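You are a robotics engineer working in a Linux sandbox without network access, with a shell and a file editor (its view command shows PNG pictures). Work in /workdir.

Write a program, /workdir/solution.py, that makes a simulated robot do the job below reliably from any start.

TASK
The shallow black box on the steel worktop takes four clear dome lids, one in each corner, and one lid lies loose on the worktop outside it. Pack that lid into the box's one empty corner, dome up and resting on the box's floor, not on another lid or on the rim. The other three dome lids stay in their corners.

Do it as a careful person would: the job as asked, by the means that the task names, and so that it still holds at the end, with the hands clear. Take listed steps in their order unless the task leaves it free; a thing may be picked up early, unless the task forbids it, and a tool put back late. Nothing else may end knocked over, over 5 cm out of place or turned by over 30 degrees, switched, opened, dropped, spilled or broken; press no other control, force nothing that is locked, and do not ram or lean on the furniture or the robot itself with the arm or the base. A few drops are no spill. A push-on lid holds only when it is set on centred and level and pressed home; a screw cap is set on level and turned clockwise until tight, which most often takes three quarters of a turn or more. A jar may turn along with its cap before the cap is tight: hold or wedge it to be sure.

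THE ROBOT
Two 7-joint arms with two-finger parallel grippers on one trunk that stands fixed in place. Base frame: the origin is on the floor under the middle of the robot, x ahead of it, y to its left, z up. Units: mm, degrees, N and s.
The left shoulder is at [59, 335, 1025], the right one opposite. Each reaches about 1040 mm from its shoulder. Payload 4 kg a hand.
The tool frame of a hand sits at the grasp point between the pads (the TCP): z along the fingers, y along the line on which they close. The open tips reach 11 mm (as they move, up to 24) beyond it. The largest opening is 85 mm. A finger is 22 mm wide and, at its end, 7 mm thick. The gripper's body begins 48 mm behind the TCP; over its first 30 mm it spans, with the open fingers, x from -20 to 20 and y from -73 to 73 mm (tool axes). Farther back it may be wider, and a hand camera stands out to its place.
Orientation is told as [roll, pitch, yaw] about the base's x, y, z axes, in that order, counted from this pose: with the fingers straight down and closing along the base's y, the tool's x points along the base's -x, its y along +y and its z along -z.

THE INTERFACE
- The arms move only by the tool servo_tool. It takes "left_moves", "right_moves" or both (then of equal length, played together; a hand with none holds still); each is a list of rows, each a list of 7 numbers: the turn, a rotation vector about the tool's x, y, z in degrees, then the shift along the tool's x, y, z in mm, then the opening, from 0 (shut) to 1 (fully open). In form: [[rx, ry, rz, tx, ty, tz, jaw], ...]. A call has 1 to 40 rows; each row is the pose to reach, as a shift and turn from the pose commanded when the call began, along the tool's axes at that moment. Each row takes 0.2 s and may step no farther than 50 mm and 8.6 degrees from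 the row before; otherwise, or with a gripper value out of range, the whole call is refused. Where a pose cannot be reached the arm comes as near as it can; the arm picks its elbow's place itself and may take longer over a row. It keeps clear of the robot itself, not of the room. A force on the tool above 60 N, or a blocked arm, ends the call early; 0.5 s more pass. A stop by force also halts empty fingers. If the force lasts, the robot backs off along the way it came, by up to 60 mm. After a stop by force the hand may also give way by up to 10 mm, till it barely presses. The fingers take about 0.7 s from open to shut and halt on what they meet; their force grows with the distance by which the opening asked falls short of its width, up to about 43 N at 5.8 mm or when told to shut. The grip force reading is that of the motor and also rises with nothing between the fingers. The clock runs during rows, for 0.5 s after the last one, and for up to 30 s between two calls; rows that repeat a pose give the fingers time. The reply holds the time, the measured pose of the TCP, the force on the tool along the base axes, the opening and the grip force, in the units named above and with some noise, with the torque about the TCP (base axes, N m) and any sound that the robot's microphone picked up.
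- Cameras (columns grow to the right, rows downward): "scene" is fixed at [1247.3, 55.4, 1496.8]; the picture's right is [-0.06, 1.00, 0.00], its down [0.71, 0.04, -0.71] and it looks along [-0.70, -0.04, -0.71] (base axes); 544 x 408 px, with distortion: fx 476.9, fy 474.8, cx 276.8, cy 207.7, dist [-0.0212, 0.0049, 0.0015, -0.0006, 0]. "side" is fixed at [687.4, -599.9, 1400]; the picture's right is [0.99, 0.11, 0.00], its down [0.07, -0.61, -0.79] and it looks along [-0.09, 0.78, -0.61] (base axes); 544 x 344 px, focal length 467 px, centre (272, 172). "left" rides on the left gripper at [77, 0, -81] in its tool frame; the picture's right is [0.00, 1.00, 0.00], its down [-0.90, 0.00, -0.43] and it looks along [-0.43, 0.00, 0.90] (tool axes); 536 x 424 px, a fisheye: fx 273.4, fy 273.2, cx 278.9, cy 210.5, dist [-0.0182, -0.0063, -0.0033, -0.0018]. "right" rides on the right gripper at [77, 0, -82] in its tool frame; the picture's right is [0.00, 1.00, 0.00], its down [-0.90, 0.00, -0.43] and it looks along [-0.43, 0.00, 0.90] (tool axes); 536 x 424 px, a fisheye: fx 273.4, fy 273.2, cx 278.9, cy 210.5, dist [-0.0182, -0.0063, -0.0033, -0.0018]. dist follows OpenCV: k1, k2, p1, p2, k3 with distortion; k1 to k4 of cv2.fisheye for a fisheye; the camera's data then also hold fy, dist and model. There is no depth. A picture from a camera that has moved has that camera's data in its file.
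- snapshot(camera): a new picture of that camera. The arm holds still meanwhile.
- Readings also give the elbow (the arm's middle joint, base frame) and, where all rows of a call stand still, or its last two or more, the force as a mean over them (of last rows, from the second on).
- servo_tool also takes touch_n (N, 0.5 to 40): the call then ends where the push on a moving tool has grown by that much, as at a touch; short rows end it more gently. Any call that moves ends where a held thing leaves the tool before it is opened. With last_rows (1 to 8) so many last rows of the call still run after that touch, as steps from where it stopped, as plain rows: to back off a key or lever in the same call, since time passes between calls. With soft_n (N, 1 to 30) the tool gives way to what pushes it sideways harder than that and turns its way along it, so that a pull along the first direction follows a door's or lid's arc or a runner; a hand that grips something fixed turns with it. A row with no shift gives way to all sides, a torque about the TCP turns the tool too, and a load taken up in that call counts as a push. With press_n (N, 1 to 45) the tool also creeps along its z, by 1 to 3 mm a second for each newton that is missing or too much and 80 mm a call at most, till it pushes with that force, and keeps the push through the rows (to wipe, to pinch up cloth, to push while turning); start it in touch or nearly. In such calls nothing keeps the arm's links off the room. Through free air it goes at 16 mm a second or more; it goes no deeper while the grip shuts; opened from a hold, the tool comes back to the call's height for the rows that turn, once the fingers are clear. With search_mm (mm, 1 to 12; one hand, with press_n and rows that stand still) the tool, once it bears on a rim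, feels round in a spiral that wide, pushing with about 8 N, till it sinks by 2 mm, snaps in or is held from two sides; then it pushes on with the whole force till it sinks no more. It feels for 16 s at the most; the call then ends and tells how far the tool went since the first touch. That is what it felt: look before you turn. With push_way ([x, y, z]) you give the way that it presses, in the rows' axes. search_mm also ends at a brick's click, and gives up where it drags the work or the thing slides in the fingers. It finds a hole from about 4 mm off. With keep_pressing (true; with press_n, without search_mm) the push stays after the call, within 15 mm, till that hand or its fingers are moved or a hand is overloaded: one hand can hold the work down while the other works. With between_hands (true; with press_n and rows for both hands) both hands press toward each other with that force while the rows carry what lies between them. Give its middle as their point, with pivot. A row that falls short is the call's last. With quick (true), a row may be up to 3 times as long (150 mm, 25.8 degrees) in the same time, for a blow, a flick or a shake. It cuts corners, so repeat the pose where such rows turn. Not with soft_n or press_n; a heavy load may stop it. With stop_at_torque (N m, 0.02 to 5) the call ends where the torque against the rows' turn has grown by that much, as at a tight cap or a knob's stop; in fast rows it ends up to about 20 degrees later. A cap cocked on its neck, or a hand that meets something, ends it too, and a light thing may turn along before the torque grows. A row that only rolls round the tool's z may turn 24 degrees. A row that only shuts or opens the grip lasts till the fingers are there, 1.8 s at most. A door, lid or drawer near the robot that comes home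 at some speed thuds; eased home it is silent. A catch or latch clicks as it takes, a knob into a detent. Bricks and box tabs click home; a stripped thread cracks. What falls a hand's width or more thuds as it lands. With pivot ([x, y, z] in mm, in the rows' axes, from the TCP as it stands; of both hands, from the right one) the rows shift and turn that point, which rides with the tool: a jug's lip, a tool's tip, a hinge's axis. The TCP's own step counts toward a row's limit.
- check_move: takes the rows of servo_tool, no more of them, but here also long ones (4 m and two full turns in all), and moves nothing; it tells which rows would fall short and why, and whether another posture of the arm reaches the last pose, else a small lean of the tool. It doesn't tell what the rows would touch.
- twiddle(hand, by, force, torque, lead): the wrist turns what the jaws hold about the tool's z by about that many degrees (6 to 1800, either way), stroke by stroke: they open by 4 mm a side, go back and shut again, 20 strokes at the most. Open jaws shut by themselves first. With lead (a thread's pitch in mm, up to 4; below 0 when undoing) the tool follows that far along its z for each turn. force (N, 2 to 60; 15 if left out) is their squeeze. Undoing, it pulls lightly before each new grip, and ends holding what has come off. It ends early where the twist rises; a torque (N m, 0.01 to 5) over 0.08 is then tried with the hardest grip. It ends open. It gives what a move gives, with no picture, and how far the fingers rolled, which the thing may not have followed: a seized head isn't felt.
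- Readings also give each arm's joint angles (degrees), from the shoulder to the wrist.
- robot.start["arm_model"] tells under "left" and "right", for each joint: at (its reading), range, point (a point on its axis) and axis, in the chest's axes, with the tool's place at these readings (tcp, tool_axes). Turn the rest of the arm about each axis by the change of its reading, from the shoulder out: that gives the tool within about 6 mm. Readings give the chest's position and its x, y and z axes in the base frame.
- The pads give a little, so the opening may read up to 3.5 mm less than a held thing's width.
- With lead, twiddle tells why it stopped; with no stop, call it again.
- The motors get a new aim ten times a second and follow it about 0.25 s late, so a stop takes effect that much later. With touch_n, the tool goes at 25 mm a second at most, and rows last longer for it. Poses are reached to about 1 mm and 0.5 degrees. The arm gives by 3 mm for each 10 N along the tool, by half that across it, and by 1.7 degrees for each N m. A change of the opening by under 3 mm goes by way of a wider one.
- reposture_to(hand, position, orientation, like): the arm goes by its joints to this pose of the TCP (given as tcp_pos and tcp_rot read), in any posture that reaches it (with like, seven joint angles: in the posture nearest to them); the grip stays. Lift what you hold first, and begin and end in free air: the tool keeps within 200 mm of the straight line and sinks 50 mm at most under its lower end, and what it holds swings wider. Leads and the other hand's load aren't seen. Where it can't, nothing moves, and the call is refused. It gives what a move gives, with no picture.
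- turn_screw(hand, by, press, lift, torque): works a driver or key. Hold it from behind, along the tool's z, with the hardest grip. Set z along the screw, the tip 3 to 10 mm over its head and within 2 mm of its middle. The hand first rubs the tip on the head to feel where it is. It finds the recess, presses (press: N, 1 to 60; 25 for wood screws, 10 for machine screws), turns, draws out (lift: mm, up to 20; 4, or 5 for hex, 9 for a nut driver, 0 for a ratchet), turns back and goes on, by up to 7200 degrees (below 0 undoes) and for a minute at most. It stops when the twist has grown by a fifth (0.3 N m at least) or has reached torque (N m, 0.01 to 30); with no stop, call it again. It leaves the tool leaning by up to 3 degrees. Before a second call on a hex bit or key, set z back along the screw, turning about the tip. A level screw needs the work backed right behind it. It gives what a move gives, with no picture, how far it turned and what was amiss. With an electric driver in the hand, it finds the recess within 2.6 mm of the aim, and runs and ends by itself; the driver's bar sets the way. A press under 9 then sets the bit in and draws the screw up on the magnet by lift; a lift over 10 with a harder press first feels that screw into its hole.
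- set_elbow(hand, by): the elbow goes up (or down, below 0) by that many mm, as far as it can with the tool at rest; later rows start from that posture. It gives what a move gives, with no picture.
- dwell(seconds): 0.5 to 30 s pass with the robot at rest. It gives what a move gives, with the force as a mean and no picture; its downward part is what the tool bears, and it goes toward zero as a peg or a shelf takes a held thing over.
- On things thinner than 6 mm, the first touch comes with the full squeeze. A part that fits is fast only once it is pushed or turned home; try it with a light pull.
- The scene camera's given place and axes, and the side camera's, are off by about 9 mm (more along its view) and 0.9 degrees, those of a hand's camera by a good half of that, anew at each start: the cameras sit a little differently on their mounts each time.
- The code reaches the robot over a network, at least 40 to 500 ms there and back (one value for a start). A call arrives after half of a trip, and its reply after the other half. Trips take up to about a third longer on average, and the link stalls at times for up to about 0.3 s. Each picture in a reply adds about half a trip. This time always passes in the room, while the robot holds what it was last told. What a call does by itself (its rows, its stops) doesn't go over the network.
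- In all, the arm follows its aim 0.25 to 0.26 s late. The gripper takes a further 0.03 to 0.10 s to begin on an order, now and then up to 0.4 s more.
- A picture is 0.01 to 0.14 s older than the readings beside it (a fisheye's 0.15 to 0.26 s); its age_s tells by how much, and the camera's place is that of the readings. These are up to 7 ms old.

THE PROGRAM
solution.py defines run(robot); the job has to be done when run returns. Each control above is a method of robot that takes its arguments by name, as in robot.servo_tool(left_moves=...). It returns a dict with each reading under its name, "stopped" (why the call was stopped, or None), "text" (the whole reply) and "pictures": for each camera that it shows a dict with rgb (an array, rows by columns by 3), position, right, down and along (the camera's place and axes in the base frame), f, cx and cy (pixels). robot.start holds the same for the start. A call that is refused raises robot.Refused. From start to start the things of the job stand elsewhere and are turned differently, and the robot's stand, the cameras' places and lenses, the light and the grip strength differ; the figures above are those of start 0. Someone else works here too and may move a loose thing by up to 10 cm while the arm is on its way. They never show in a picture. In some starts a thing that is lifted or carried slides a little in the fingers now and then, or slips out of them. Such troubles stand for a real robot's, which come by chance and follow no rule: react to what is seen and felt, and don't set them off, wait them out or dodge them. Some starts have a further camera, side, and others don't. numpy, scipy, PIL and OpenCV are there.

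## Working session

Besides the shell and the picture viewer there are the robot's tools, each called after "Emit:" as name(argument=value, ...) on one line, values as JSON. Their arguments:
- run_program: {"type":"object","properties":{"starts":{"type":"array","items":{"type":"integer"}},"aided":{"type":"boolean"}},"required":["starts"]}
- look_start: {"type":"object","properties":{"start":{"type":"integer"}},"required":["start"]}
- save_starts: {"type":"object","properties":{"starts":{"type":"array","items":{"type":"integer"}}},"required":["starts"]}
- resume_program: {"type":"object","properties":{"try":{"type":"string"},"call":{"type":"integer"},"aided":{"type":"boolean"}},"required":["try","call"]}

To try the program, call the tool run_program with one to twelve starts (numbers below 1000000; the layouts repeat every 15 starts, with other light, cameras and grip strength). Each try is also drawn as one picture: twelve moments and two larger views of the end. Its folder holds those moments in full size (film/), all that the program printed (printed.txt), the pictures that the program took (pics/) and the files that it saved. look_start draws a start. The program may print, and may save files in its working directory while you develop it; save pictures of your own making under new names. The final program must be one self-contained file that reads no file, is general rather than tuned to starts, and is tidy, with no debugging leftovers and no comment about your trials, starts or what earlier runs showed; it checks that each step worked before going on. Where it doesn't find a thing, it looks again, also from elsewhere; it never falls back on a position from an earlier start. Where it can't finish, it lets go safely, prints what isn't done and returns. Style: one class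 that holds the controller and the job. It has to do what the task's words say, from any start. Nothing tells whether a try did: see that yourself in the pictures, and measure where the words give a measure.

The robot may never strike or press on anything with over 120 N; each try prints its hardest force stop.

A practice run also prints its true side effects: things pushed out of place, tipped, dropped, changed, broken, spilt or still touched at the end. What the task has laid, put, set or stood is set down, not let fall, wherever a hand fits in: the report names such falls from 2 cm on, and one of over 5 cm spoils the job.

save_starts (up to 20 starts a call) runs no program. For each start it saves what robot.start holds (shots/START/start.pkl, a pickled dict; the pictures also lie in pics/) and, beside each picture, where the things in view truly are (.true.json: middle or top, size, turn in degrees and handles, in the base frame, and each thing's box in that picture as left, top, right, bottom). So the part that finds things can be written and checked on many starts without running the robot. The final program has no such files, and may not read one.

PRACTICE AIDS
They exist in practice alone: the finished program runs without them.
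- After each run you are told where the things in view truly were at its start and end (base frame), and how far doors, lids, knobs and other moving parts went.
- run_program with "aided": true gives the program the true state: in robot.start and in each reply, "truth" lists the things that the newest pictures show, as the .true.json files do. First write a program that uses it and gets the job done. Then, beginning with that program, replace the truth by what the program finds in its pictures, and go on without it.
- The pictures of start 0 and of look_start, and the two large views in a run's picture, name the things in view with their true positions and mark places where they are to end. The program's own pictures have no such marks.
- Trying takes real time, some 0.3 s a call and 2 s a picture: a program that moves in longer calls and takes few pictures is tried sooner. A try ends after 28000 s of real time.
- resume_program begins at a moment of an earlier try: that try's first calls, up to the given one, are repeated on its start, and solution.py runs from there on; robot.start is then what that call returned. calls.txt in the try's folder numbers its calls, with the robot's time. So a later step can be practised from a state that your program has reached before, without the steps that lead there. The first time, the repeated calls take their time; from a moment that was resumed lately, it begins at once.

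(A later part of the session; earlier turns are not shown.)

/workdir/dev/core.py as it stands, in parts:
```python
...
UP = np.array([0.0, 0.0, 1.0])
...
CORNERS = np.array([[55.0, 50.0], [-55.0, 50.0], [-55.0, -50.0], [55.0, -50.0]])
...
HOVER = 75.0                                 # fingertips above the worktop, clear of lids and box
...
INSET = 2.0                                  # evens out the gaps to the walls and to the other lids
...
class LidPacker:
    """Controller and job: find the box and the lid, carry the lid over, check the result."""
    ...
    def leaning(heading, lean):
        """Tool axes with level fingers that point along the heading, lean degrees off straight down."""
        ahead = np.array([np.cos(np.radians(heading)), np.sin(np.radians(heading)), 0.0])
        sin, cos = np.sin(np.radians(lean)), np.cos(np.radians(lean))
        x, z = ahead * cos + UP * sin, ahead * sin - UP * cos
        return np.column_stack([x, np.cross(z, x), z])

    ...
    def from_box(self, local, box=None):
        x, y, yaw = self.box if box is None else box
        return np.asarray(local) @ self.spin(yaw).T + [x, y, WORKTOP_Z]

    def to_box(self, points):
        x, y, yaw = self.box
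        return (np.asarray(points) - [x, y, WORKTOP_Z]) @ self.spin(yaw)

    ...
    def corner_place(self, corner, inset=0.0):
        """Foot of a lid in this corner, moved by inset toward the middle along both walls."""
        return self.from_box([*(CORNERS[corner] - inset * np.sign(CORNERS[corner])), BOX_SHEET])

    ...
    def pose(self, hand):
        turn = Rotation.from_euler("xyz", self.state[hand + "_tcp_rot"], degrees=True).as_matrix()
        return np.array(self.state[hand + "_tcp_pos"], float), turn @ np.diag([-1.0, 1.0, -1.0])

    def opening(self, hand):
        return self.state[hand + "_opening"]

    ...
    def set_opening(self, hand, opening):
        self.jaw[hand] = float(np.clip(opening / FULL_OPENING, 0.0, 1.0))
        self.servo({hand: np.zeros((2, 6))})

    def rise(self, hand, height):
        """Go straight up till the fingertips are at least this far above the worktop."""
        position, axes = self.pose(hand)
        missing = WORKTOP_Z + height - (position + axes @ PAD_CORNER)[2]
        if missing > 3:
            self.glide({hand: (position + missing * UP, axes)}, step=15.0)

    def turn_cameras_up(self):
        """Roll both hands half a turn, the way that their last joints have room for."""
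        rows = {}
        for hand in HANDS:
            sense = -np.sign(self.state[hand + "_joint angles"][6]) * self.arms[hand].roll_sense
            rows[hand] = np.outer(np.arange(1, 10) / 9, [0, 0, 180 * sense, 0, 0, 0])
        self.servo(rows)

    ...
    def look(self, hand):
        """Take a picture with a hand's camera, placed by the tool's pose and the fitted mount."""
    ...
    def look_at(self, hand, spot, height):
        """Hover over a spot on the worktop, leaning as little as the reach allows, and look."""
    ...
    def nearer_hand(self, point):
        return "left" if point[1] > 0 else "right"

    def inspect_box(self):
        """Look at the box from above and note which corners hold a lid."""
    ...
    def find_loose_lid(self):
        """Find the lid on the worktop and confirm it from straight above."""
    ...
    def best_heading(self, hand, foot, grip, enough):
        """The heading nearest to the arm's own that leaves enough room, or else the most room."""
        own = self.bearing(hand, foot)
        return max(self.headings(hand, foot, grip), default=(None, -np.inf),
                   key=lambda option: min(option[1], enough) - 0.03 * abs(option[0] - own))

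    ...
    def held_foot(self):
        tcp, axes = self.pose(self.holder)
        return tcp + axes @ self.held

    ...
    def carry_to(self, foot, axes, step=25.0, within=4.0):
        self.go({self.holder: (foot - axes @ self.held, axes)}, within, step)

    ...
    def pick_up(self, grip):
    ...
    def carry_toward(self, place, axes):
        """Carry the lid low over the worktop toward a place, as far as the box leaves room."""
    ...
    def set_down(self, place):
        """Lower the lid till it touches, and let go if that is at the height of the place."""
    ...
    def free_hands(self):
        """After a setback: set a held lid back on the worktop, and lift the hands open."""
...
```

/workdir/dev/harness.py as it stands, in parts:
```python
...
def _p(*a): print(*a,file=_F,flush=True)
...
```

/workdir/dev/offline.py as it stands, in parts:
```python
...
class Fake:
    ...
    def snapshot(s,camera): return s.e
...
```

```bash
cd /workdir; for s in 12 13; do echo == $s; grep -B9 -A7 -m1 "left the tool" runs/009_start$s/trace.txt | cut -c1-180; done; echo == 14;  cut -c1-170 runs/009_start14/trace.txt | grep -v "^  #.*op 85\|see_packed" | sed -n 5,200p
```

```text
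== 12
  #22 t41.0 left 6 [835.3, 136.0, 882.4] [-0.2, 30.2, 154.9] op 76.9 7.6 F [0.8, -0.5, -0.2]  
  #23 snap left pic10 [([832.0, 137.0, 878.0], 1, 855.0)]
see_held_lid (array([-16.6,   0. ,  20. ]), array([831.4, 137.9, 856.8]))
see_box (False, array([833.8, 320.5,  93.8]))
  #24 t44.3 left 9 [889.1, 267.5, 882.1] [0.1, 30.0, 145.4] op 76.9 8.3 F [-0.2, -0.5, 0.3]  
  #25 snap left pic11 [([886.0, 269.0, 878.0], 1, 855.0)]
see_held_lid (array([-18.9,   0. ,  25.5]), array([886.1, 269.5, 850.6]))
see_box (True, array([832.3, 320.7,  93.8]))
  #26 t46.4 left 3 [886.9, 269.4, 886.3] [0.1, 30.0, 145.4] op 76.9 8.6 F [-0.8, 0.2, 0.2]  
  #27 t49.4 left 13 [887.4, 269.4, 846.6] [0.1, 30.0, 145.5] op 72.4 0.1 F [0.3, -0.1, -1.5] stopped in row 12 (left hand): the held thing left the tool; the commanded pose is now 
set_down SETBACK the lid slipped out of the fingers
work_round SETBACK the lid slipped out of the fingers
  #28 t50.9 left 5 [886.9, 269.1, 890.0] [0.1, 30.0, 145.4] op 72.4 0.0 F [0.1, 0.5, -0.5]  
  #29 t52.1 left 2 [887.0, 269.2, 890.0] [0.1, 30.0, 145.4] op 85.2 0.1 F [0.4, 0.3, 1.0]  
  #30 t54.5 left 9 [755.8, 321.7, 1019.7] [0.2, 31.9, 179.2] op 85.2 0.0 F [-0.3, 0.7, 0.3]  
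  #31 snap left pic12 [([884.0, 269.0, 825.0], 0, 803.0)]
see_box (True, array([833.9, 319.9,  93.7]))
== 13
  #14 t40.8 left 10 [813.7, -93.7, 854.7] [-0.1, 32.9, 150.8] op 85.1 0.0 F [0.5, -0.6, 1.2]  
  #15 snap left pic6 [([812.0, -91.0, 822.0], 0, 800.0)]
  #16 t44.0 left 9 [814.4, -91.7, 826.8] [-0.1, 33.0, 150.4] op 85.1 0.1 F [-0.6, 0.2, -0.1]  
  #17 snap left pic7 [([812.0, -91.0, 822.0], 0, 800.0)]
  #18 t46.4 left 2 [813.7, -91.5, 827.1] [-0.1, 33.0, 150.3] op 80.1 22.1 F [-0.4, -0.5, 0.3]  
  #19 t47.8 left 4 [813.9, -91.8, 844.6] [-0.1, 33.0, 150.4] op 80.1 21.9 F [-0.2, 0.3, 0.5]  
  #20 snap left pic8 [([813.0, -91.0, 840.0], 1, 817.0)]
see_held_lid (array([-15.5,   0.2,  20.8]), array([812.4, -91.1, 818.7]))
pick_up 
  #21 t50.2 left 12 [825.4, 21.0, 844.0] [0.2, 33.0, 150.7] op 72.4 0.1 F [0.9, 1.7, 0.0] stopped in row 8 (left hand): the held thing left the tool; the commanded pose is now the 
work_round SETBACK the lid slipped out of the fingers
  #22 t52.0 left 6 [824.8, 18.2, 890.3] [0.3, 33.1, 150.6] op 72.4 0.1 F [0.3, 0.0, 0.0]  
  #23 t53.2 left 2 [824.8, 18.2, 890.1] [0.3, 33.1, 150.6] op 85.4 0.1 F [-1.1, -0.1, -0.1]  
  #24 t56.4 left 13 [754.3, 294.3, 1020.9] [0.0, 32.1, 176.7] op 85.4 0.1 F [0.2, 0.3, 0.0]  
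  #25 snap left pic9 [([815.0, 23.0, 822.0], 0, 800.0)]
see_box (True, array([831. , 290.1, 201.4]))
see_packed_lids {0: array([55.2, 50.9,  3. ]), 1: array([-56.1,  50.7,   3. ]), 3: array([ 55.2, -50.5,   3. ])}
== 14
  #10 snap right pic4 [([785.0, -311.0, 822.0], 0, 800.0)]
confirm_lid [ 786.8 -311.5  800. ]
plan_carry namespace(hand='right', lean=30, height=11.0, spot=array([838.6,   6.7, 800. ]))
  #12 snap right pic5 [([785.0, -311.0, 822.0], 0, 800.0)]
  #14 snap right pic6 [([785.0, -311.0, 822.0], 0, 800.0)]
hover_over_lid (np.float64(1.7431953987374709), array([ 784.8, -311.3,  800. ]))
  #16 snap right pic7 [([785.0, -311.0, 822.0], 0, 800.0)]
  #18 snap right pic8 [([785.0, -311.0, 822.0], 0, 800.0)]
  #20 t47.2 right 2 [788.2, -311.3, 826.4] [0.0, 30.1, -178.2] op 76.3 8.8 F [0.4, 0.0, 0.9]  
  #21 t48.8 right 4 [787.0, -311.8, 846.1] [-0.1, 30.1, -178.2] op 76.3 9.0 F [-0.2, -0.9, -0.8]  
  #22 snap right pic9 [([784.0, -312.0, 842.0], 1, 819.0)]
see_held_lid (array([-15.9,   0.1,  20.2]), array([ 783.3, -311.9,  820.6]))
pick_up 
  #23 t54.5 right 18 [843.3, 10.6, 840.0] [0.2, 29.7, -156.5] op 72.8 0.2 F [0.5, -0.4, 0.0] stopped in row 18 (right hand): the held thing left the tool; the commanded p
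work_round SETBACK the lid slipped out of the fingers
  #24 t56.5 right 6 [844.2, 10.4, 890.3] [0.2, 29.7, -156.5] op 72.8 0.0 F [-0.7, 0.1, -0.4]  
  #29 snap left pic10 [([833.0, 7.0, 822.0], 0, 800.0)]
see_box (True, array([873.2, 219. ,  83.8]))
  #31 snap left pic11 [([833.0, 7.0, 822.0], 0, 800.0)]
confirm_lid [835.3   5.2 800. ]
plan_carry namespace(hand='left', lean=30, height=11.0, spot=None)
  #33 snap left pic12 [([833.0, 7.0, 822.0], 0, 800.0)]
  #35 snap left pic13 [([833.0, 7.0, 822.0], 0, 800.0)]
hover_over_lid (np.float64(-22.98222383227305), array([833.3,   6.4, 800. ]))
  #37 snap left pic14 [([833.0, 7.0, 822.0], 0, 800.0)]
  #39 snap left pic15 [([833.0, 7.0, 822.0], 0, 800.0)]
  #40 t91.4 left 2 [836.7, 5.6, 826.8] [-0.2, 29.9, 156.6] op 76.1 8.2 F [0.1, 0.4, 0.4]  
  #41 t93.0 left 4 [836.8, 4.7, 845.4] [-0.2, 29.9, 156.6] op 76.1 8.5 F [0.2, 1.5, 0.1]  
  #42 snap left pic16 [([834.0, 7.0, 841.0], 1, 818.0)]
see_held_lid (array([-16.1,  -0.2,  20. ]), array([833.3,   6.5, 820. ]))
pick_up 
  #43 t94.9 left 3 [835.7, 30.5, 844.9] [-0.1, 29.8, 162.3] op 76.1 8.4 F [0.2, 0.2, -0.2]  
  #44 t96.8 left 5 [834.6, 32.5, 881.4] [-0.1, 29.9, 162.3] op 76.1 8.5 F [0.7, -0.4, 0.6]  
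  #45 snap left pic17 [([832.0, 34.0, 877.0], 2, 854.0)]
see_held_lid (array([-16.5,   0. ,  21. ]), array([831. ,  33.7, 855. ]))
see_box (True, array([860.4, 211.1,  -6. ]))
work_round SETBACK the corner is out of this hand's reach
  #46 t99.3 left 3 [835.5, 31.8, 881.8] [-0.1, 29.9, 162.3] op 76.1 8.3 F [-0.6, -0.1, 0.4]  
  #47 t100.7 left 3 [837.9, 5.6, 882.8] [-0.1, 29.9, 162.3] op 76.1 8.0 F [-0.4, 1.0, 1.2]  
  #48 t104.4 left 14 [833.9, 4.2, 834.1] [-0.1, 29.9, 162.3] op 76.1 8.5 F [-0.3, 0.2, -0.5]  
  #49 t106.8 left 12 [837.7, 5.8, 826.9] [-0.1, 29.9, 162.3] op 76.1 7.9 F [-0.1, -0.3, 0.7] stopped in row 8 (left hand): the force on the tool changed by as much as was
  #50 t108.2 left 2 [837.0, 6.1, 826.8] [-0.1, 29.9, 162.3] op 81.4 0.1 F [0.2, 0.1, -0.3]  
  #51 t110.5 left 7 [837.4, 5.0, 888.8] [-0.1, 29.9, 162.3] op 81.4 0.1 F [-0.1, 0.2, 0.3]  
set_down True
  #54 snap left pic18 [([835.0, 7.0, 822.0], 0, 800.0)]
see_box (True, array([873.4, 219. ,  83.9]))
  #56 snap left pic19 [([835.0, 7.0, 822.0], 0, 800.0)]
confirm_lid [837.    6.2 800. ]
plan_carry namespace(hand='left', lean=30, height=11.0, spot=None)
  #59 snap left pic20 [([835.0, 7.0, 822.0], 0, 800.0)]
  #61 snap left pic21 [([835.0, 7.0, 822.0], 0, 800.0)]
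hover_over_lid (np.float64(-22.92244531479883), array([834.9,   7.7, 800. ]))
  #63 snap left pic22 [([835.0, 7.0, 822.0], 0, 800.0)]
  #65 snap left pic23 [([835.0, 7.0, 822.0], 0, 800.0)]
  #66 t138.8 left 2 [837.7, 6.2, 825.1] [0.0, 30.1, 157.2] op 77.1 9.9 F [0.3, -0.2, 0.6]  
  #67 t140.4 left 4 [838.9, 6.4, 843.0] [-0.1, 30.1, 157.2] op 72.4 0.0 F [-0.6, 1.0, -0.3]  
pick_up SETBACK the lid slipped out of the fingers
work_round SETBACK the lid slipped out of the fingers
  #68 t141.6 left 6 [838.5, 6.3, 842.0] [-0.1, 30.0, 157.2] op 72.4 0.0 F [0.3, -0.1, -0.2] stopped in row 1 (left hand): the held thing left the tool; the commanded pose
  #72 snap left pic24 [([836.0, 5.0, 822.0], 0, 800.0)]
see_box (True, array([873. , 219.1,  83.8]))
  #74 snap left pic25 [([836.0, 5.0, 822.0], 0, 800.0)]
confirm_lid [838.5   3.7 800. ]
plan_carry namespace(hand='left', lean=30, height=11.0, spot=None)
  #76 snap left pic26 [([836.0, 5.0, 822.0], 0, 800.0)]
  #78 snap left pic27 [([836.0, 5.0, 822.0], 0, 800.0)]
hover_over_lid (np.float64(-23.02904348991213), array([836.2,   4.7, 800. ]))
  #80 snap left pic28 [([836.0, 5.0, 822.0], 0, 800.0)]
  #82 snap left pic29 [([836.0, 5.0, 822.0], 0, 800.0)]
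  #83 t170.1 left 2 [840.3, 3.8, 825.8] [0.1, 30.2, 156.9] op 77.4 10.1 F [0.6, -0.1, 2.2]  
  #84 t171.7 left 4 [840.9, 4.2, 844.7] [0.3, 30.2, 157.0] op 77.4 9.5 F [-0.7, 0.8, -0.3]  
  #85 snap left pic30 [([837.0, 7.0, 841.0], 2, 818.0)]
see_held_lid (array([-16.5,  -0.4,  18.7]), array([836.5,   6.4, 820.3]))
pick_up 
  #86 t173.6 left 3 [839.9, 31.5, 843.2] [-0.2, 30.2, 162.3] op 77.4 9.8 F [0.0, -0.1, -0.4]  
  #87 t175.6 left 6 [840.1, 31.2, 881.2] [-0.1, 30.3, 162.3] op 77.4 9.4 F [-0.5, 0.3, 0.5]  
  #88 snap left pic31 [([836.0, 33.0, 878.0], 1, 855.0)]
see_held_lid (array([-16.8,  -0.1,  19.4]), array([835.6,  32.8, 855.9]))
see_box (True, array([871.4, 220. ,  84. ]))
  #89 t180.4 left 14 [834.3, 279.2, 880.0] [-0.1, 29.7, -149.3] op 77.4 9.7 F [-0.1, 0.1, -0.4]  
  #90 snap left pic32 [([830.0, 277.0, 877.0], 1, 854.0)]
see_held_lid (array([-16.8,  -0.1,  19.4]), array([829.9, 276.8, 854.8]))
see_box (True, array([872.1, 220.2,  83.9]))
  #91 t182.4 left 3 [833.8, 280.7, 881.5] [0.0, 29.7, -149.3] op 77.4 9.6 F [0.7, -0.3, 0.0]  
  #92 t185.8 left 13 [834.1, 280.7, 836.5] [0.0, 29.7, -149.3] op 77.4 9.7 F [0.5, 0.0, 0.8]  
  #93 t188.0 left 12 [834.7, 281.2, 828.8] [-0.1, 29.7, -149.4] op 77.4 10.1 F [0.3, 0.5, 0.7] stopped in row 7 (left hand): the force on the tool changed by as much as w
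  #94 t189.5 left 2 [834.5, 281.3, 828.9] [0.4, 29.9, -149.1] op 83.2 0.0 F [0.5, 0.7, -0.7]  
  #95 t191.7 left 7 [833.4, 280.5, 890.1] [0.4, 29.9, -149.1] op 83.2 0.1 F [0.2, -0.2, 0.2]  
  #96 t192.8 left 2 [833.3, 280.5, 889.7] [0.4, 29.9, -149.1] op 83.2 0.0 F [0.0, -0.2, 0.1]  
set_down True
work_round False
  #97 t195.7 left 10 [796.2, 231.3, 1021.3] [-0.4, 31.8, 171.7] op 83.2 0.1 F [-0.5, 0.6, 0.2]  
  #98 snap left pic33 [([831.0, 279.0, 825.0], 0, 803.0)]
see_box (True, array([873. , 219. ,  83.8]))
work_round True
  #99 t200.0 left 14 [518.8, 398.9, 1079.7] [0.2, 30.0, 179.8] op 83.2 0.0 F [0.5, -0.3, 0.1]  
```

```bash
cd /workdir; cat > dev/x_grip.py <<'EOF'

def _job(self):
    self.turn_cameras_up()
    self.inspect_box()
    carried=0
    for k in range(6):
        try:
            self.free_hands()
            self.find_loose_lid()
            grip=SimpleNamespace(hand='right',lean=33,height=XH,spot=None)
            self.pick_up(grip)
            t0=self.state['time']; print('grip',self.opening('right'),self.state['right_finger_force'],end=': ')
            a=self.held_foot(); axes=self.pose('right')[1]
            while carried<14:
                carried+=1
                self.carry_to(np.array([800,-200-70*(carried%2),818.]),axes)
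                o=self.robot.snapshot(camera='right')
                T=[t for t in o['truth'] if t['name']=='dome lid' and t['centre'][1]<-100][0]
                print(f"{self.opening('right')}/{self.pose('right')[0][2]-T['centre'][2]:.0f}/{T['tilt']}",end=' ')
            self.set_down(np.array([*self.held_foot()[:2],800.])); print(); break
        except Setback as e:
            print('|',str(e)[:20],self.state['time'])
LidPacker.run=_job
EOF
(cat dev/core.py dev/harness.py; echo "XH=11.0; SQUEEZE=40.0"; cat dev/x_grip.py) > solution.py
```

```text
(no output)
```

Emit:
run_program(starts=[2,13,14], aided=true)

```text
start 2: the program ran to its end; ended at 83 s after 64 calls; force stops 0; side effects: dome lid is still touched; picture: runs/010_start2/film.png
truly, at the start (base frame, mm): dome lid middle [803.0, -130.0, 822.0], turned -83.0 degrees; lid caddy middle [773.0, 253.0, 818.0], turned -176.0 degrees; dome lid middle [715.0, 299.0, 825.0], turned -176.0 degrees; dome lid middle [722.0, 199.0, 825.0], turned -176.0 degrees; dome lid middle [831.0, 207.0, 825.0], turned -176.0 degrees; coffee cup middle [761.0, -587.0, 834.0], turned -178.0 degrees
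truly, at the end (base frame, mm): dome lid middle [798.0, -200.0, 823.0], turned -57.0 degrees; lid caddy middle [773.0, 253.0, 818.0], turned -176.0 degrees; kettle switch middle [1007.0, -117.0, 838.0], turned to 0.0 degrees (shut 0.0, open 14.0); kettle middle [1096.0, -160.0, 914.0], turned -130.0 degrees; kettle base middle [1117.0, -136.0, 811.0], turned -130.0 degrees; dome lid middle [715.0, 299.0, 825.0], turned -176.0 degrees; kettle lid middle [1115.0, -139.0, 1015.0], turned to -0.0 degrees (shut 0.0, open 82.0); coffee cup middle [945.0, -552.0, 834.0], turned -156.0 degrees; dome lid middle [722.0, 199.0, 825.0], turned -176.0 degrees; coffee cup middle [761.0, -587.0, 834.0], turned -178.0 degrees; glass coffee server middle [1045.0, 108.0, 856.0], turned -140.0 degrees; dome lid middle [831.0, 207.0, 825.0], turned -176.0 degrees; coffee dripper middle [1049.0, 116.0, 946.0], turned -160.0 degrees
truly, parts that move: kettle switch turns from 0 (shut) to 14 (open) degrees: 0 at the start, 0 to 0 on the way, 0 at the end; kettle lid turns from 0 (shut) to 82 (open) degrees: -0 at the start, -0 to -0 on the way, -0 at the end
grip 70.4 16.3: | the lid slipped out  41.4
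grip 80.1 22.4: 80.1/3/1 80.1/3/1 80.1/4/1 69.2/18/3 69.2/18/3 69.2/18/3 69.2/18/3 69.2/18/2 69.2/18/2 69.2/18/2 69.2/18/3 69.2/18/2 69.2/18/2

start 13: the program ran to its end; ended at 95 s after 68 calls; force stops 0; side effects: none; picture: runs/010_start13/film.png
truly, at the start (base frame, mm): dome lid middle [812.0, -91.0, 822.0], turned -71.0 degrees; lid caddy middle [830.0, 290.0, 818.0], turned -159.0 degrees; dome lid middle [761.0, 316.0, 825.0], turned -159.0 degrees; dome lid middle [797.0, 223.0, 825.0], turned -159.0 degrees
truly, at the end (base frame, mm): dome lid middle [802.0, -200.0, 822.0], turned -82.0 degrees; lid caddy middle [830.0, 290.0, 818.0], turned -159.0 degrees; kettle switch middle [1057.0, -167.0, 838.0], turned to 0.0 degrees (shut 0.0, open 14.0); kettle middle [1146.0, -210.0, 914.0], turned -130.0 degrees; dome lid middle [761.0, 316.0, 825.0], turned -159.0 degrees; kettle base middle [1167.0, -186.0, 811.0], turned -130.0 degrees; kettle lid middle [1165.0, -189.0, 1015.0], turned to -0.0 degrees (shut 0.0, open 82.0); glass coffee server middle [1095.0, 58.0, 856.0], turned -140.0 degrees; coffee dripper middle [1099.0, 66.0, 946.0], turned -160.0 degrees; dome lid middle [797.0, 223.0, 825.0], turned -159.0 degrees; coffee cup middle [811.0, -637.0, 834.0], turned -178.0 degrees; coffee cup middle [995.0, -602.0, 834.0], turned -156.0 degrees
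truly, parts that move: kettle switch turns from 0 (shut) to 14 (open) degrees: 0 at the start, 0 to 0 on the way, 0 at the end; kettle lid turns from 0 (shut) to 82 (open) degrees: -0 at the start, -0 to -0 on the way, -0 at the end
grip 80.2 23.0: 80.2/6/1 80.2/6/1 80.2/5/1 80.2/6/1 80.2/6/1 80.2/5/1 80.2/5/1 80.2/5/1 80.2/6/1 53.4/27/0 | the lid slipped out  62.2
grip 80.8 22.1: 80.8/5/1 80.8/4/1 80.8/5/1

start 14: the program ran to its end; ended at 82 s after 52 calls; force stops 0; side effects: dome lid is still touched; picture: runs/010_start14/film.png
truly, at the start (base frame, mm): dome lid middle [785.0, -311.0, 822.0], turned 65.0 degrees; lid caddy middle [871.0, 220.0, 818.0], turned -96.0 degrees
truly, at the end (base frame, mm): dome lid middle [799.0, -199.0, 822.0], turned 68.0 degrees; lid caddy middle [871.0, 220.0, 818.0], turned -96.0 degrees; kettle switch middle [1057.0, -117.0, 838.0], turned to 0.0 degrees (shut 0.0, open 14.0); kettle middle [1146.0, -161.0, 914.0], turned -130.0 degrees; dome lid middle [815.0, 171.0, 825.0], turned -96.0 degrees; kettle base middle [1167.0, -136.0, 811.0], turned -130.0 degrees; dome lid middle [915.0, 160.0, 825.0], turned -96.0 degrees; coffee cup middle [811.0, -587.0, 834.0], turned -178.0 degrees; coffee cup middle [995.0, -552.0, 834.0], turned -156.0 degrees; kettle lid middle [1165.0, -139.0, 1015.0], turned to -0.0 degrees (shut 0.0, open 82.0); glass coffee server middle [1095.0, 107.0, 856.0], turned -140.0 degrees
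truly, parts that move: kettle switch turns from 0 (shut) to 14 (open) degrees: 0 at the start, 0 to 0 on the way, 0 at the end; kettle lid turns from 0 (shut) to 82 (open) degrees: -0 at the start, -0 to -0 on the way, -0 at the end
grip 76.5 24.8: 76.9/4/1 76.6/4/1 76.6/5/2 76.6/4/1 68.4/20/0 68.4/20/0 68.4/19/1 68.4/20/0 68.4/19/0 68.4/19/0 68.4/19/0 68.4/19/0 68.4/19/1 68.4/19/0
```

```bash
cd /workdir; sed -i 's/carried<14/carried<24/; s/print(f"{self.opening(.right.)}\/{self.pose(.right.)\[0\]\[2\]-T\[.centre.\]\[2\]:.0f}\/{T\[.tilt.\]}",end=. .)/cur=(round(self.opening("right")),round(self.pose("right")[0][2]-T["centre"][2]),T["tilt"]); (print(carried,cur,end=" ") if abs(cur[0]-last)>1.5 else None); last=cur[0]/; s/a=self.held_foot();/last=0; a=self.held_foot();/; s/818\.\]/830.]/' dev/x_grip.py; cat dev/x_grip.py; (cat dev/core.py dev/harness.py; echo "XH=5.0; SQUEEZE=85.0"; cat dev/x_grip.py) > solution.py
```

```text
def _job(self):
    self.turn_cameras_up()
    self.inspect_box()
    carried=0
    for k in range(6):
        try:
            self.free_hands()
            self.find_loose_lid()
            grip=SimpleNamespace(hand='right',lean=33,height=XH,spot=None)
            self.pick_up(grip)
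            t0=self.state['time']; print('grip',self.opening('right'),self.state['right_finger_force'],end=': ')
            last=0; a=self.held_foot(); axes=self.pose('right')[1]
            while carried<24:
                carried+=1
                self.carry_to(np.array([800,-200-70*(carried%2),830.]),axes)
                o=self.robot.snapshot(camera='right')
                T=[t for t in o['truth'] if t['name']=='dome lid' and t['centre'][1]<-100][0]
                cur=(round(self.opening("right")),round(self.pose("right")[0][2]-T["centre"][2]),T["tilt"]); (print(carried,cur,end=" ") if abs(cur[0]-last)>1.5 else None); last=cur[0]
            self.set_down(np.array([*self.held_foot()[:2],800.])); print(); break
        except Setback as e:
            print('|',str(e)[:20],self.state['time'])
LidPacker.run=_job
```

Emit:
run_program(starts=[2,13,14], aided=true)

```text
start 2: the program ran to its end; ended at 108 s after 89 calls; force stops 0; side effects: none; picture: runs/011_start2/film.png
truly, at the start (base frame, mm): dome lid middle [803.0, -130.0, 822.0], turned -83.0 degrees; lid caddy middle [773.0, 253.0, 818.0], turned -176.0 degrees; dome lid middle [715.0, 299.0, 825.0], turned -176.0 degrees; dome lid middle [722.0, 199.0, 825.0], turned -176.0 degrees; dome lid middle [831.0, 207.0, 825.0], turned -176.0 degrees; coffee cup middle [761.0, -587.0, 834.0], turned -178.0 degrees
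truly, at the end (base frame, mm): dome lid middle [801.0, -202.0, 822.0], turned -113.0 degrees; lid caddy middle [773.0, 253.0, 818.0], turned -176.0 degrees; kettle switch middle [1007.0, -117.0, 838.0], turned to 0.0 degrees (shut 0.0, open 14.0); kettle middle [1096.0, -160.0, 914.0], turned -130.0 degrees; kettle base middle [1117.0, -136.0, 811.0], turned -130.0 degrees; dome lid middle [715.0, 299.0, 825.0], turned -176.0 degrees; kettle lid middle [1115.0, -139.0, 1015.0], turned to -0.0 degrees (shut 0.0, open 82.0); dome lid middle [722.0, 199.0, 825.0], turned -176.0 degrees; coffee cup middle [945.0, -552.0, 834.0], turned -156.0 degrees; coffee cup middle [761.0, -587.0, 834.0], turned -178.0 degrees; glass coffee server middle [1045.0, 108.0, 856.0], turned -140.0 degrees; coffee dripper middle [1049.0, 116.0, 946.0], turned -160.0 degrees; dome lid middle [831.0, 207.0, 825.0], turned -176.0 degrees
truly, parts that move: kettle switch turns from 0 (shut) to 14 (open) degrees: 0 at the start, 0 to 0 on the way, 0 at the end; kettle lid turns from 0 (shut) to 82 (open) degrees: -0 at the start, -0 to -0 on the way, -0 at the end
grip 80.7 22.4: | the lid slipped out  41.7
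grip 80.0 22.8: 2 (80, -2, 2)

start 13: the program ran to its end; ended at 128 s after 98 calls; force stops 0; side effects: dome lid is still touched; picture: runs/011_start13/film.png
truly, at the start (base frame, mm): dome lid middle [812.0, -91.0, 822.0], turned -71.0 degrees; lid caddy middle [830.0, 290.0, 818.0], turned -159.0 degrees; dome lid middle [761.0, 316.0, 825.0], turned -159.0 degrees; dome lid middle [797.0, 223.0, 825.0], turned -159.0 degrees
truly, at the end (base frame, mm): dome lid middle [802.0, -198.0, 822.0], turned -66.0 degrees; lid caddy middle [830.0, 290.0, 818.0], turned -159.0 degrees; kettle switch middle [1057.0, -167.0, 838.0], turned to 0.0 degrees (shut 0.0, open 14.0); kettle middle [1146.0, -210.0, 914.0], turned -130.0 degrees; dome lid middle [761.0, 316.0, 825.0], turned -159.0 degrees; kettle base middle [1167.0, -186.0, 811.0], turned -130.0 degrees; kettle lid middle [1165.0, -189.0, 1015.0], turned to -0.0 degrees (shut 0.0, open 82.0); glass coffee server middle [1095.0, 58.0, 856.0], turned -140.0 degrees; dome lid middle [797.0, 223.0, 825.0], turned -159.0 degrees; coffee dripper middle [1099.0, 66.0, 946.0], turned -160.0 degrees; coffee cup middle [811.0, -637.0, 834.0], turned -178.0 degrees; coffee cup middle [995.0, -602.0, 834.0], turned -156.0 degrees
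truly, parts that move: kettle switch turns from 0 (shut) to 14 (open) degrees: 0 at the start, 0 to 0 on the way, 0 at the end; kettle lid turns from 0 (shut) to 82 (open) degrees: -0 at the start, -0 to -0 on the way, -0 at the end
grip 84.1 22.9: 1 (84, -1, 0) 3 (41, 34, 0) | the lid slipped out  49.3
grip 83.9 22.8: 5 (84, -1, 1) | the lid slipped out  82.8
grip 83.4 23.2: 11 (75, 12, 4) 24 (61, 28, 0)

start 14: the program ran to its end; ended at 141 s after 93 calls; force stops 0; side effects: none; picture: runs/011_start14/film.png
truly, at the start (base frame, mm): dome lid middle [785.0, -311.0, 822.0], turned 65.0 degrees; lid caddy middle [871.0, 220.0, 818.0], turned -96.0 degrees
truly, at the end (base frame, mm): dome lid middle [802.0, -200.0, 822.0], turned 68.0 degrees; lid caddy middle [871.0, 220.0, 818.0], turned -96.0 degrees; kettle switch middle [1057.0, -117.0, 838.0], turned to 0.0 degrees (shut 0.0, open 14.0); kettle middle [1146.0, -161.0, 914.0], turned -130.0 degrees; kettle base middle [1167.0, -136.0, 811.0], turned -130.0 degrees; dome lid middle [815.0, 171.0, 825.0], turned -96.0 degrees; dome lid middle [915.0, 160.0, 825.0], turned -96.0 degrees; kettle lid middle [1165.0, -139.0, 1015.0], turned to -0.0 degrees (shut 0.0, open 82.0); coffee cup middle [811.0, -587.0, 834.0], turned -178.0 degrees; coffee cup middle [995.0, -552.0, 834.0], turned -156.0 degrees; glass coffee server middle [1095.0, 107.0, 856.0], turned -140.0 degrees; coffee dripper middle [1100.0, 116.0, 946.0], turned -160.0 degrees
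truly, parts that move: kettle switch turns from 0 (shut) to 14 (open) degrees: 0 at the start, 0 to 0 on the way, 0 at the end; kettle lid turns from 0 (shut) to 82 (open) degrees: -0 at the start, -0 to -0 on the way, -0 at the end
grip 81.0 25.0: 1 (81, -4, 2) | a hand fell 9 mm sho 78.0
| the lid slipped out  81.8
grip 79.4 24.9: 14 (79, -2, 1)
```

```bash
cd /workdir; grep -B5 -A7 -m1 "left the tool\|SETBACK" runs/011_start2/trace.txt | cut -c1-200; echo; grep -B8 -A14 -m1 "SETBACK\|set_down" runs/011_start14/trace.txt | head -5;  grep -n "t7[0-9]\.\|t8[0-3]\." -A1 runs/011_start14/trace.txt | cut -c1-200 | head -40; echo; grep  "t4[3-9]\.\|t5[0-1]\." -A1 runs/011_start13/trace.txt | cut -c1-200;  grep -B5 -A7 -m1 "left the tool\|SETBACK" runs/010_start2/trace.txt | cut -c1-200
```

```text
  #19 t37.3 right 2 [805.6, -128.6, 821.2] [-0.2, 32.8, -164.8] op 80.7 22.6 F [-0.2, -0.8, 2.1]  
  #20 t38.6 right 4 [805.3, -129.0, 838.1] [0.0, 32.7, -164.7] op 80.7 22.4 F [-0.7, 0.5, -0.1]  
  #21 snap right pic9 [([802.0, -130.0, 839.0], 0, 817.0)]
see_held_lid (array([-14.6,   0.1,  14.8]), array([ 801.2, -130.2,  817.8]))
pick_up 
  #22 t41.7 right 9 [804.9, -269.4, 851.8] [-0.1, 33.3, -164.6] op 0.2 18.3 F [0.0, -1.0, 0.0] stopped in row 9 (right hand): the held thing left the tool; the commanded pose is now the measured one 
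  #23 t42.5 right 5 [804.9, -269.3, 851.7] [-0.1, 33.3, -164.6] op 0.2 18.4 F [0.1, -0.6, 0.1] stopped in row 1 (right hand): the held thing left the tool; the commanded pose is now the measured one 
  #24 t44.2 right 2 [804.9, -269.2, 851.7] [-0.1, 33.3, -164.6] op 85.1 0.0 F [-0.3, 0.8, 0.4]  
  #25 t45.9 right 5 [805.3, -269.0, 890.3] [-0.1, 33.3, -164.6] op 85.1 0.1 F [0.3, 0.1, -0.2]  
  #26 t47.4 right 5 [742.1, -276.8, 969.4] [0.3, 31.9, -174.8] op 85.1 0.0 F [0.2, -0.3, -0.3]  
  #27 snap right pic10 [([851.0, -254.0, 822.0], 0, 800.0)]
confirm_lid [ 855.  -252.6  800. ]
  #28 t50.6 right 9 [857.3, -250.0, 891.0] [-0.3, 32.8, -174.5] op 85.1 0.0 F [-0.5, 0.3, -0.6]  

  #86 snap right pic37 [([802.0, -271.0, 851.0], 1, 828.0)]
  #87 t131.3 right 5 [805.0, -201.0, 849.3] [0.6, 32.8, -175.1] op 79.4 24.4 F [-0.5, 0.1, 0.0]  
  #88 snap right pic38 [([802.0, -202.0, 851.0], 1, 828.0)]
  #89 t133.9 right 7 [804.0, -199.9, 825.8] [0.6, 32.8, -175.1] op 79.4 25.3 F [0.9, -0.3, -0.4]  
  #90 t136.2 right 11 [804.7, -199.7, 820.7] [0.7, 32.9, -175.0] op 79.4 23.9 F [0.4, -1.3, 0.0] stopped in row 8 (right hand): the force on the tool changed by as much as was asked; the commanded pose now l 
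52:  #44 t72.0 right 5 [803.9, -199.0, 850.7] [0.1, 33.1, -177.9] op 80.8 24.2 F [-0.5, -0.6, 0.9]  
53-  #45 snap right pic21 [([801.0, -200.0, 854.0], 2, 831.0)]
54:  #46 t75.1 right 5 [803.9, -269.2, 856.3] [0.1, 33.5, -177.9] op 53.9 24.5 F [-3.8, 0.3, 9.6]  
55:  #47 t76.5 right 3 [805.3, -269.2, 856.4] [0.1, 33.9, -177.8] op 53.9 24.6 F [-6.6, 0.3, 20.2]  
56:  #48 t78.0 right 3 [805.6, -269.1, 856.4] [0.1, 33.7, -178.0] op 53.9 24.7 F [-6.3, 0.4, 30.1]  
57:  #49 t79.9 right 3 [804.4, -269.9, 858.0] [0.0, 32.8, -178.0] op 52.4 24.8 F [-1.3, 0.4, 11.8]  
58:  #50 t81.8 right 3 [805.2, -269.6, 869.1] [0.2, 33.3, -177.9] op 0.0 20.4 F [1.1, -0.1, 0.9] stopped in row 3 (right hand): the held thing left the tool; the commanded pose is now the measured one
59:  #51 t83.2 right 3 [806.3, -269.2, 891.3] [0.3, 33.4, -177.8] op 0.0 20.5 F [-0.1, 0.6, -0.5]  
60-  #52 t85.0 right 2 [806.2, -269.2, 890.9] [0.2, 33.3, -177.8] op 85.2 0.1 F [-0.4, -0.2, -0.1]  

  #26 t45.4 right 5 [804.3, -270.9, 856.3] [0.3, 33.7, -161.9] op 41.0 23.0 F [0.3, -1.0, 6.8]  
  #27 t46.6 right 3 [804.4, -270.6, 856.4] [0.3, 33.2, -161.8] op 41.0 22.0 F [-0.4, -2.2, 13.4]  
  #28 t47.8 right 3 [804.3, -270.6, 856.4] [0.2, 33.5, -161.9] op 41.0 22.0 F [0.0, -3.0, 19.9]  
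  #29 snap right pic12 [([829.0, -262.0, 822.0], 0, 800.0)]
  #30 t49.3 right 5 [802.2, -232.8, 852.7] [-0.1, 34.0, -162.5] op 0.2 18.5 F [-0.6, 2.8, -1.7] stopped in row 4 (right hand): the held thing left the tool; the commanded pose is now the measured one 
  #31 t50.9 right 5 [802.0, -235.1, 891.8] [0.0, 34.1, -162.6] op 0.2 18.5 F [-0.1, -0.3, 0.8]  
  #32 t52.7 right 2 [802.0, -235.2, 891.5] [0.0, 34.1, -162.6] op 84.9 0.1 F [0.5, -0.1, -0.3]  
  #19 t37.5 right 2 [805.7, -129.6, 826.4] [-0.3, 32.8, -164.8] op 78.9 22.9 F [1.0, -0.1, -0.1]  
  #20 t38.9 right 4 [805.3, -129.3, 844.7] [-0.4, 32.9, -164.8] op 70.4 16.3 F [0.5, 0.8, 1.0]  
  #21 snap right pic9 [([802.0, -132.0, 824.0], 4, 799.0)]
see_held_lid (array([-23. ,  -1.8,  28.8]), array([ 801.2, -128.3,  808. ]))
pick_up 
  #22 t41.4 right 9 [805.2, -260.1, 863.0] [-0.9, 33.9, -164.9] op 41.2 0.3 F [-1.4, 0.1, 1.9] stopped in row 9 (right hand): the held thing left the tool; the commanded pose is now the measured one 
  #23 t42.8 right 4 [805.3, -260.1, 889.3] [-0.9, 33.9, -165.0] op 41.2 0.0 F [0.6, -0.5, 0.6]  
  #24 t44.1 right 2 [805.3, -260.1, 889.0] [-0.9, 33.9, -164.9] op 84.9 0.1 F [0.2, 0.5, 0.7]  
  #25 t45.7 right 5 [743.1, -265.1, 970.9] [0.0, 32.0, -174.1] op 84.9 0.0 F [-0.6, 0.2, -0.8]  
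  #26 snap right pic10 [([813.0, -257.0, 822.0], 0, 800.0)]
confirm_lid [ 816.4 -255.9  800. ]
  #27 t48.7 right 7 [819.0, -255.6, 889.4] [0.0, 33.0, -174.0] op 84.9 0.0 F [0.8, -1.0, -0.3]  
  #28 snap right pic11 [([813.0, -257.0, 822.0], 0, 800.0)]
```

```bash
cd /workdir; cat > dev/x_fall.py <<'EOF'

def _sd(self,place):
    hand=self.holder; axes=self.pose(hand)[1]
    self.carry_to(place+XF*UP,axes,step=8)
    self.holder=None; self.lid=place
    self.set_opening(hand,85); self.rise(hand,HOVER+20); return True
LidPacker.set_down=_sd
EOF
(cat dev/core.py dev/harness.py; echo "XF=36.0; SQUEEZE=16.0"; cat dev/x_fall.py) > solution.py
```

```text
(no output)
```

Emit:
run_program(starts=[0], aided=true)

```text
start 0: the program ran to its end; ended at 69 s after 35 calls; force stops 0; side effects: none; picture: runs/012_start0/film.png
truly, at the start (base frame, mm): dome lid middle [820.0, -122.0, 822.0], turned -117.0 degrees; lid caddy middle [802.0, 164.0, 818.0], turned 2.0 degrees; dome lid middle [745.0, 212.0, 825.0], turned 2.0 degrees; dome lid middle [855.0, 216.0, 825.0], turned 2.0 degrees; dome lid middle [859.0, 116.0, 825.0], turned 2.0 degrees
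truly, at the end (base frame, mm): dome lid middle [746.0, 114.0, 825.0], turned -85.0 degrees; lid caddy middle [802.0, 164.0, 818.0], turned 2.0 degrees; dome lid middle [745.0, 212.0, 825.0], turned 2.0 degrees; coffee cup middle [761.0, -637.0, 834.0], turned -178.0 degrees
truly, parts that move: kettle switch turns from 0 (shut) to 14 (open) degrees: 0 at the start, 0 to 0 on the way, 0 at the end; kettle lid turns from 0 (shut) to 82 (open) degrees: -0 at the start, -0 to -0 on the way, -0 at the end
Done: four lids stand in the box.
```

```bash
cd /workdir; (cat dev/core.py dev/harness.py; echo "XF=65.0; SQUEEZE=16.0"; cat dev/x_fall.py) > solution.py
```

```text
(no output)
```

Emit:
run_program(starts=[6], aided=true)

```text
start 6: the program ran to its end; ended at 98 s after 54 calls; force stops 0; side effects: dome lid was dropped, not set down; picture: runs/013_start6/film.png
truly, at the start (base frame, mm): dome lid middle [829.0, -258.0, 822.0], turned -46.0 degrees; lid caddy middle [903.0, 309.0, 818.0], turned 6.0 degrees; dome lid middle [843.0, 353.0, 825.0], turned 6.0 degrees
truly, at the end (base frame, mm): dome lid middle [867.0, 267.0, 825.0], turned -54.0 degrees; lid caddy middle [903.0, 309.0, 818.0], turned 6.0 degrees; dome lid middle [843.0, 353.0, 825.0], turned 6.0 degrees
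truly, parts that move: kettle switch turns from 0 (shut) to 14 (open) degrees: 0 at the start, 0 to 0 on the way, 0 at the end; kettle lid turns from 0 (shut) to 82 (open) degrees: -0 at the start, -0 to -0 on the way, -0 at the end
Done: four lids stand in the box.
```

Emit:
run_program(starts=[0], aided=true)

```text
start 0: the program ran to its end; ended at 69 s after 35 calls; force stops 0; side effects: none; picture: runs/014_start0/film.png
truly, at the start (base frame, mm): dome lid middle [820.0, -122.0, 822.0], turned -117.0 degrees; lid caddy middle [802.0, 164.0, 818.0], turned 2.0 degrees; dome lid middle [745.0, 212.0, 825.0], turned 2.0 degrees; dome lid middle [855.0, 216.0, 825.0], turned 2.0 degrees; dome lid middle [859.0, 116.0, 825.0], turned 2.0 degrees
truly, at the end (base frame, mm): dome lid middle [739.0, 115.0, 825.0], turned -76.0 degrees; lid caddy middle [802.0, 164.0, 818.0], turned 2.0 degrees; dome lid middle [745.0, 212.0, 825.0], turned 2.0 degrees; coffee cup middle [761.0, -637.0, 834.0], turned -178.0 degrees
truly, parts that move: kettle switch turns from 0 (shut) to 14 (open) degrees: 0 at the start, 0 to 0 on the way, 0 at the end; kettle lid turns from 0 (shut) to 82 (open) degrees: -0 at the start, -0 to -0 on the way, -0 at the end
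Done: four lids stand in the box.
```

```bash
cd /workdir; cat > dev/x_drop.py <<'EOF'

class _End(Exception): pass
def _pic(self,grip,corner):
    hand=grip.hand
    rng=np.random.default_rng(int(abs(self.robot.start['left_tcp_pos'][0]*10+self.robot.start['right_joint angles'][3]*1000))+XSEED)
    place=self.corner_place(corner,INSET); heading,_=self.best_heading(hand,place,grip,7); axes=self.leaning(heading,grip.lean)
    self.carry_toward(place,axes)
    a=self.held_foot(); a[2]=856; self.carry_to(a,self.pose(hand)[1],step=12)
    b=np.r_[place[:2],856]; u=(b-a)/np.linalg.norm(b-a)
    a2=a+u*25; b2=b-u*10
    p=a2+rng.uniform()*(b2-a2)+np.r_[rng.normal(0,12,2),0]
    self.carry_to(p,axes)
    _p('DROP',self.to_box(p),corner,self.box)
    self.holder=None; self.set_opening(hand,85); self.rise(hand,110)
    self.look(hand)
    mid=self.from_box([0,0,0]); h2=self.nearer_hand(mid)
    self.look_at(h2,mid,220)
    o=self.robot.r.snapshot(camera=h2)
    T=[t for t in o['truth'] if t['name']=='dome lid']
    loose=max(T,key=lambda t:min(np.linalg.norm(np.array(t['centre'])-f-22*UP) for f in self.packed.values()))
    c=np.array(loose['centre'])
    print('drop',self.to_box(p)[:2],'corner',CORNERS[corner],'rest',self.to_box(c),loose['tilt'],'others',[round(min(np.linalg.norm(np.array(t['centre'])-f-22*UP) for t in T)) for f in self.packed.values()])
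    for dy,ht in ((-70,170),(70,170),(0,130)):
        self.look_at(hand,c+[0,dy,0],ht)
    raise _End
LidPacker.put_into_corner=_pic
_run=run
def run(robot):
    try: _run(robot)
    except _End: pass
EOF
(cat dev/core.py dev/harness.py; echo "XSEED=0; SQUEEZE=16.0"; cat dev/x_drop.py) > solution.py; python -c "
import pickle
L=pickle.load(open('runs/007_start0/log.pkl','rb'))
print([t for t in L[12]['truth'] if t['name']=='dome lid'][0])"
```

```text
{'name': 'dome lid', 'centre': [751.0, 115.0, 879.0], 'size': [89.0, 89.0, 44.0], 'yaw': -81.0, 'tilt': 1, 'foot_top_z': [856.0, 902.0]}
```

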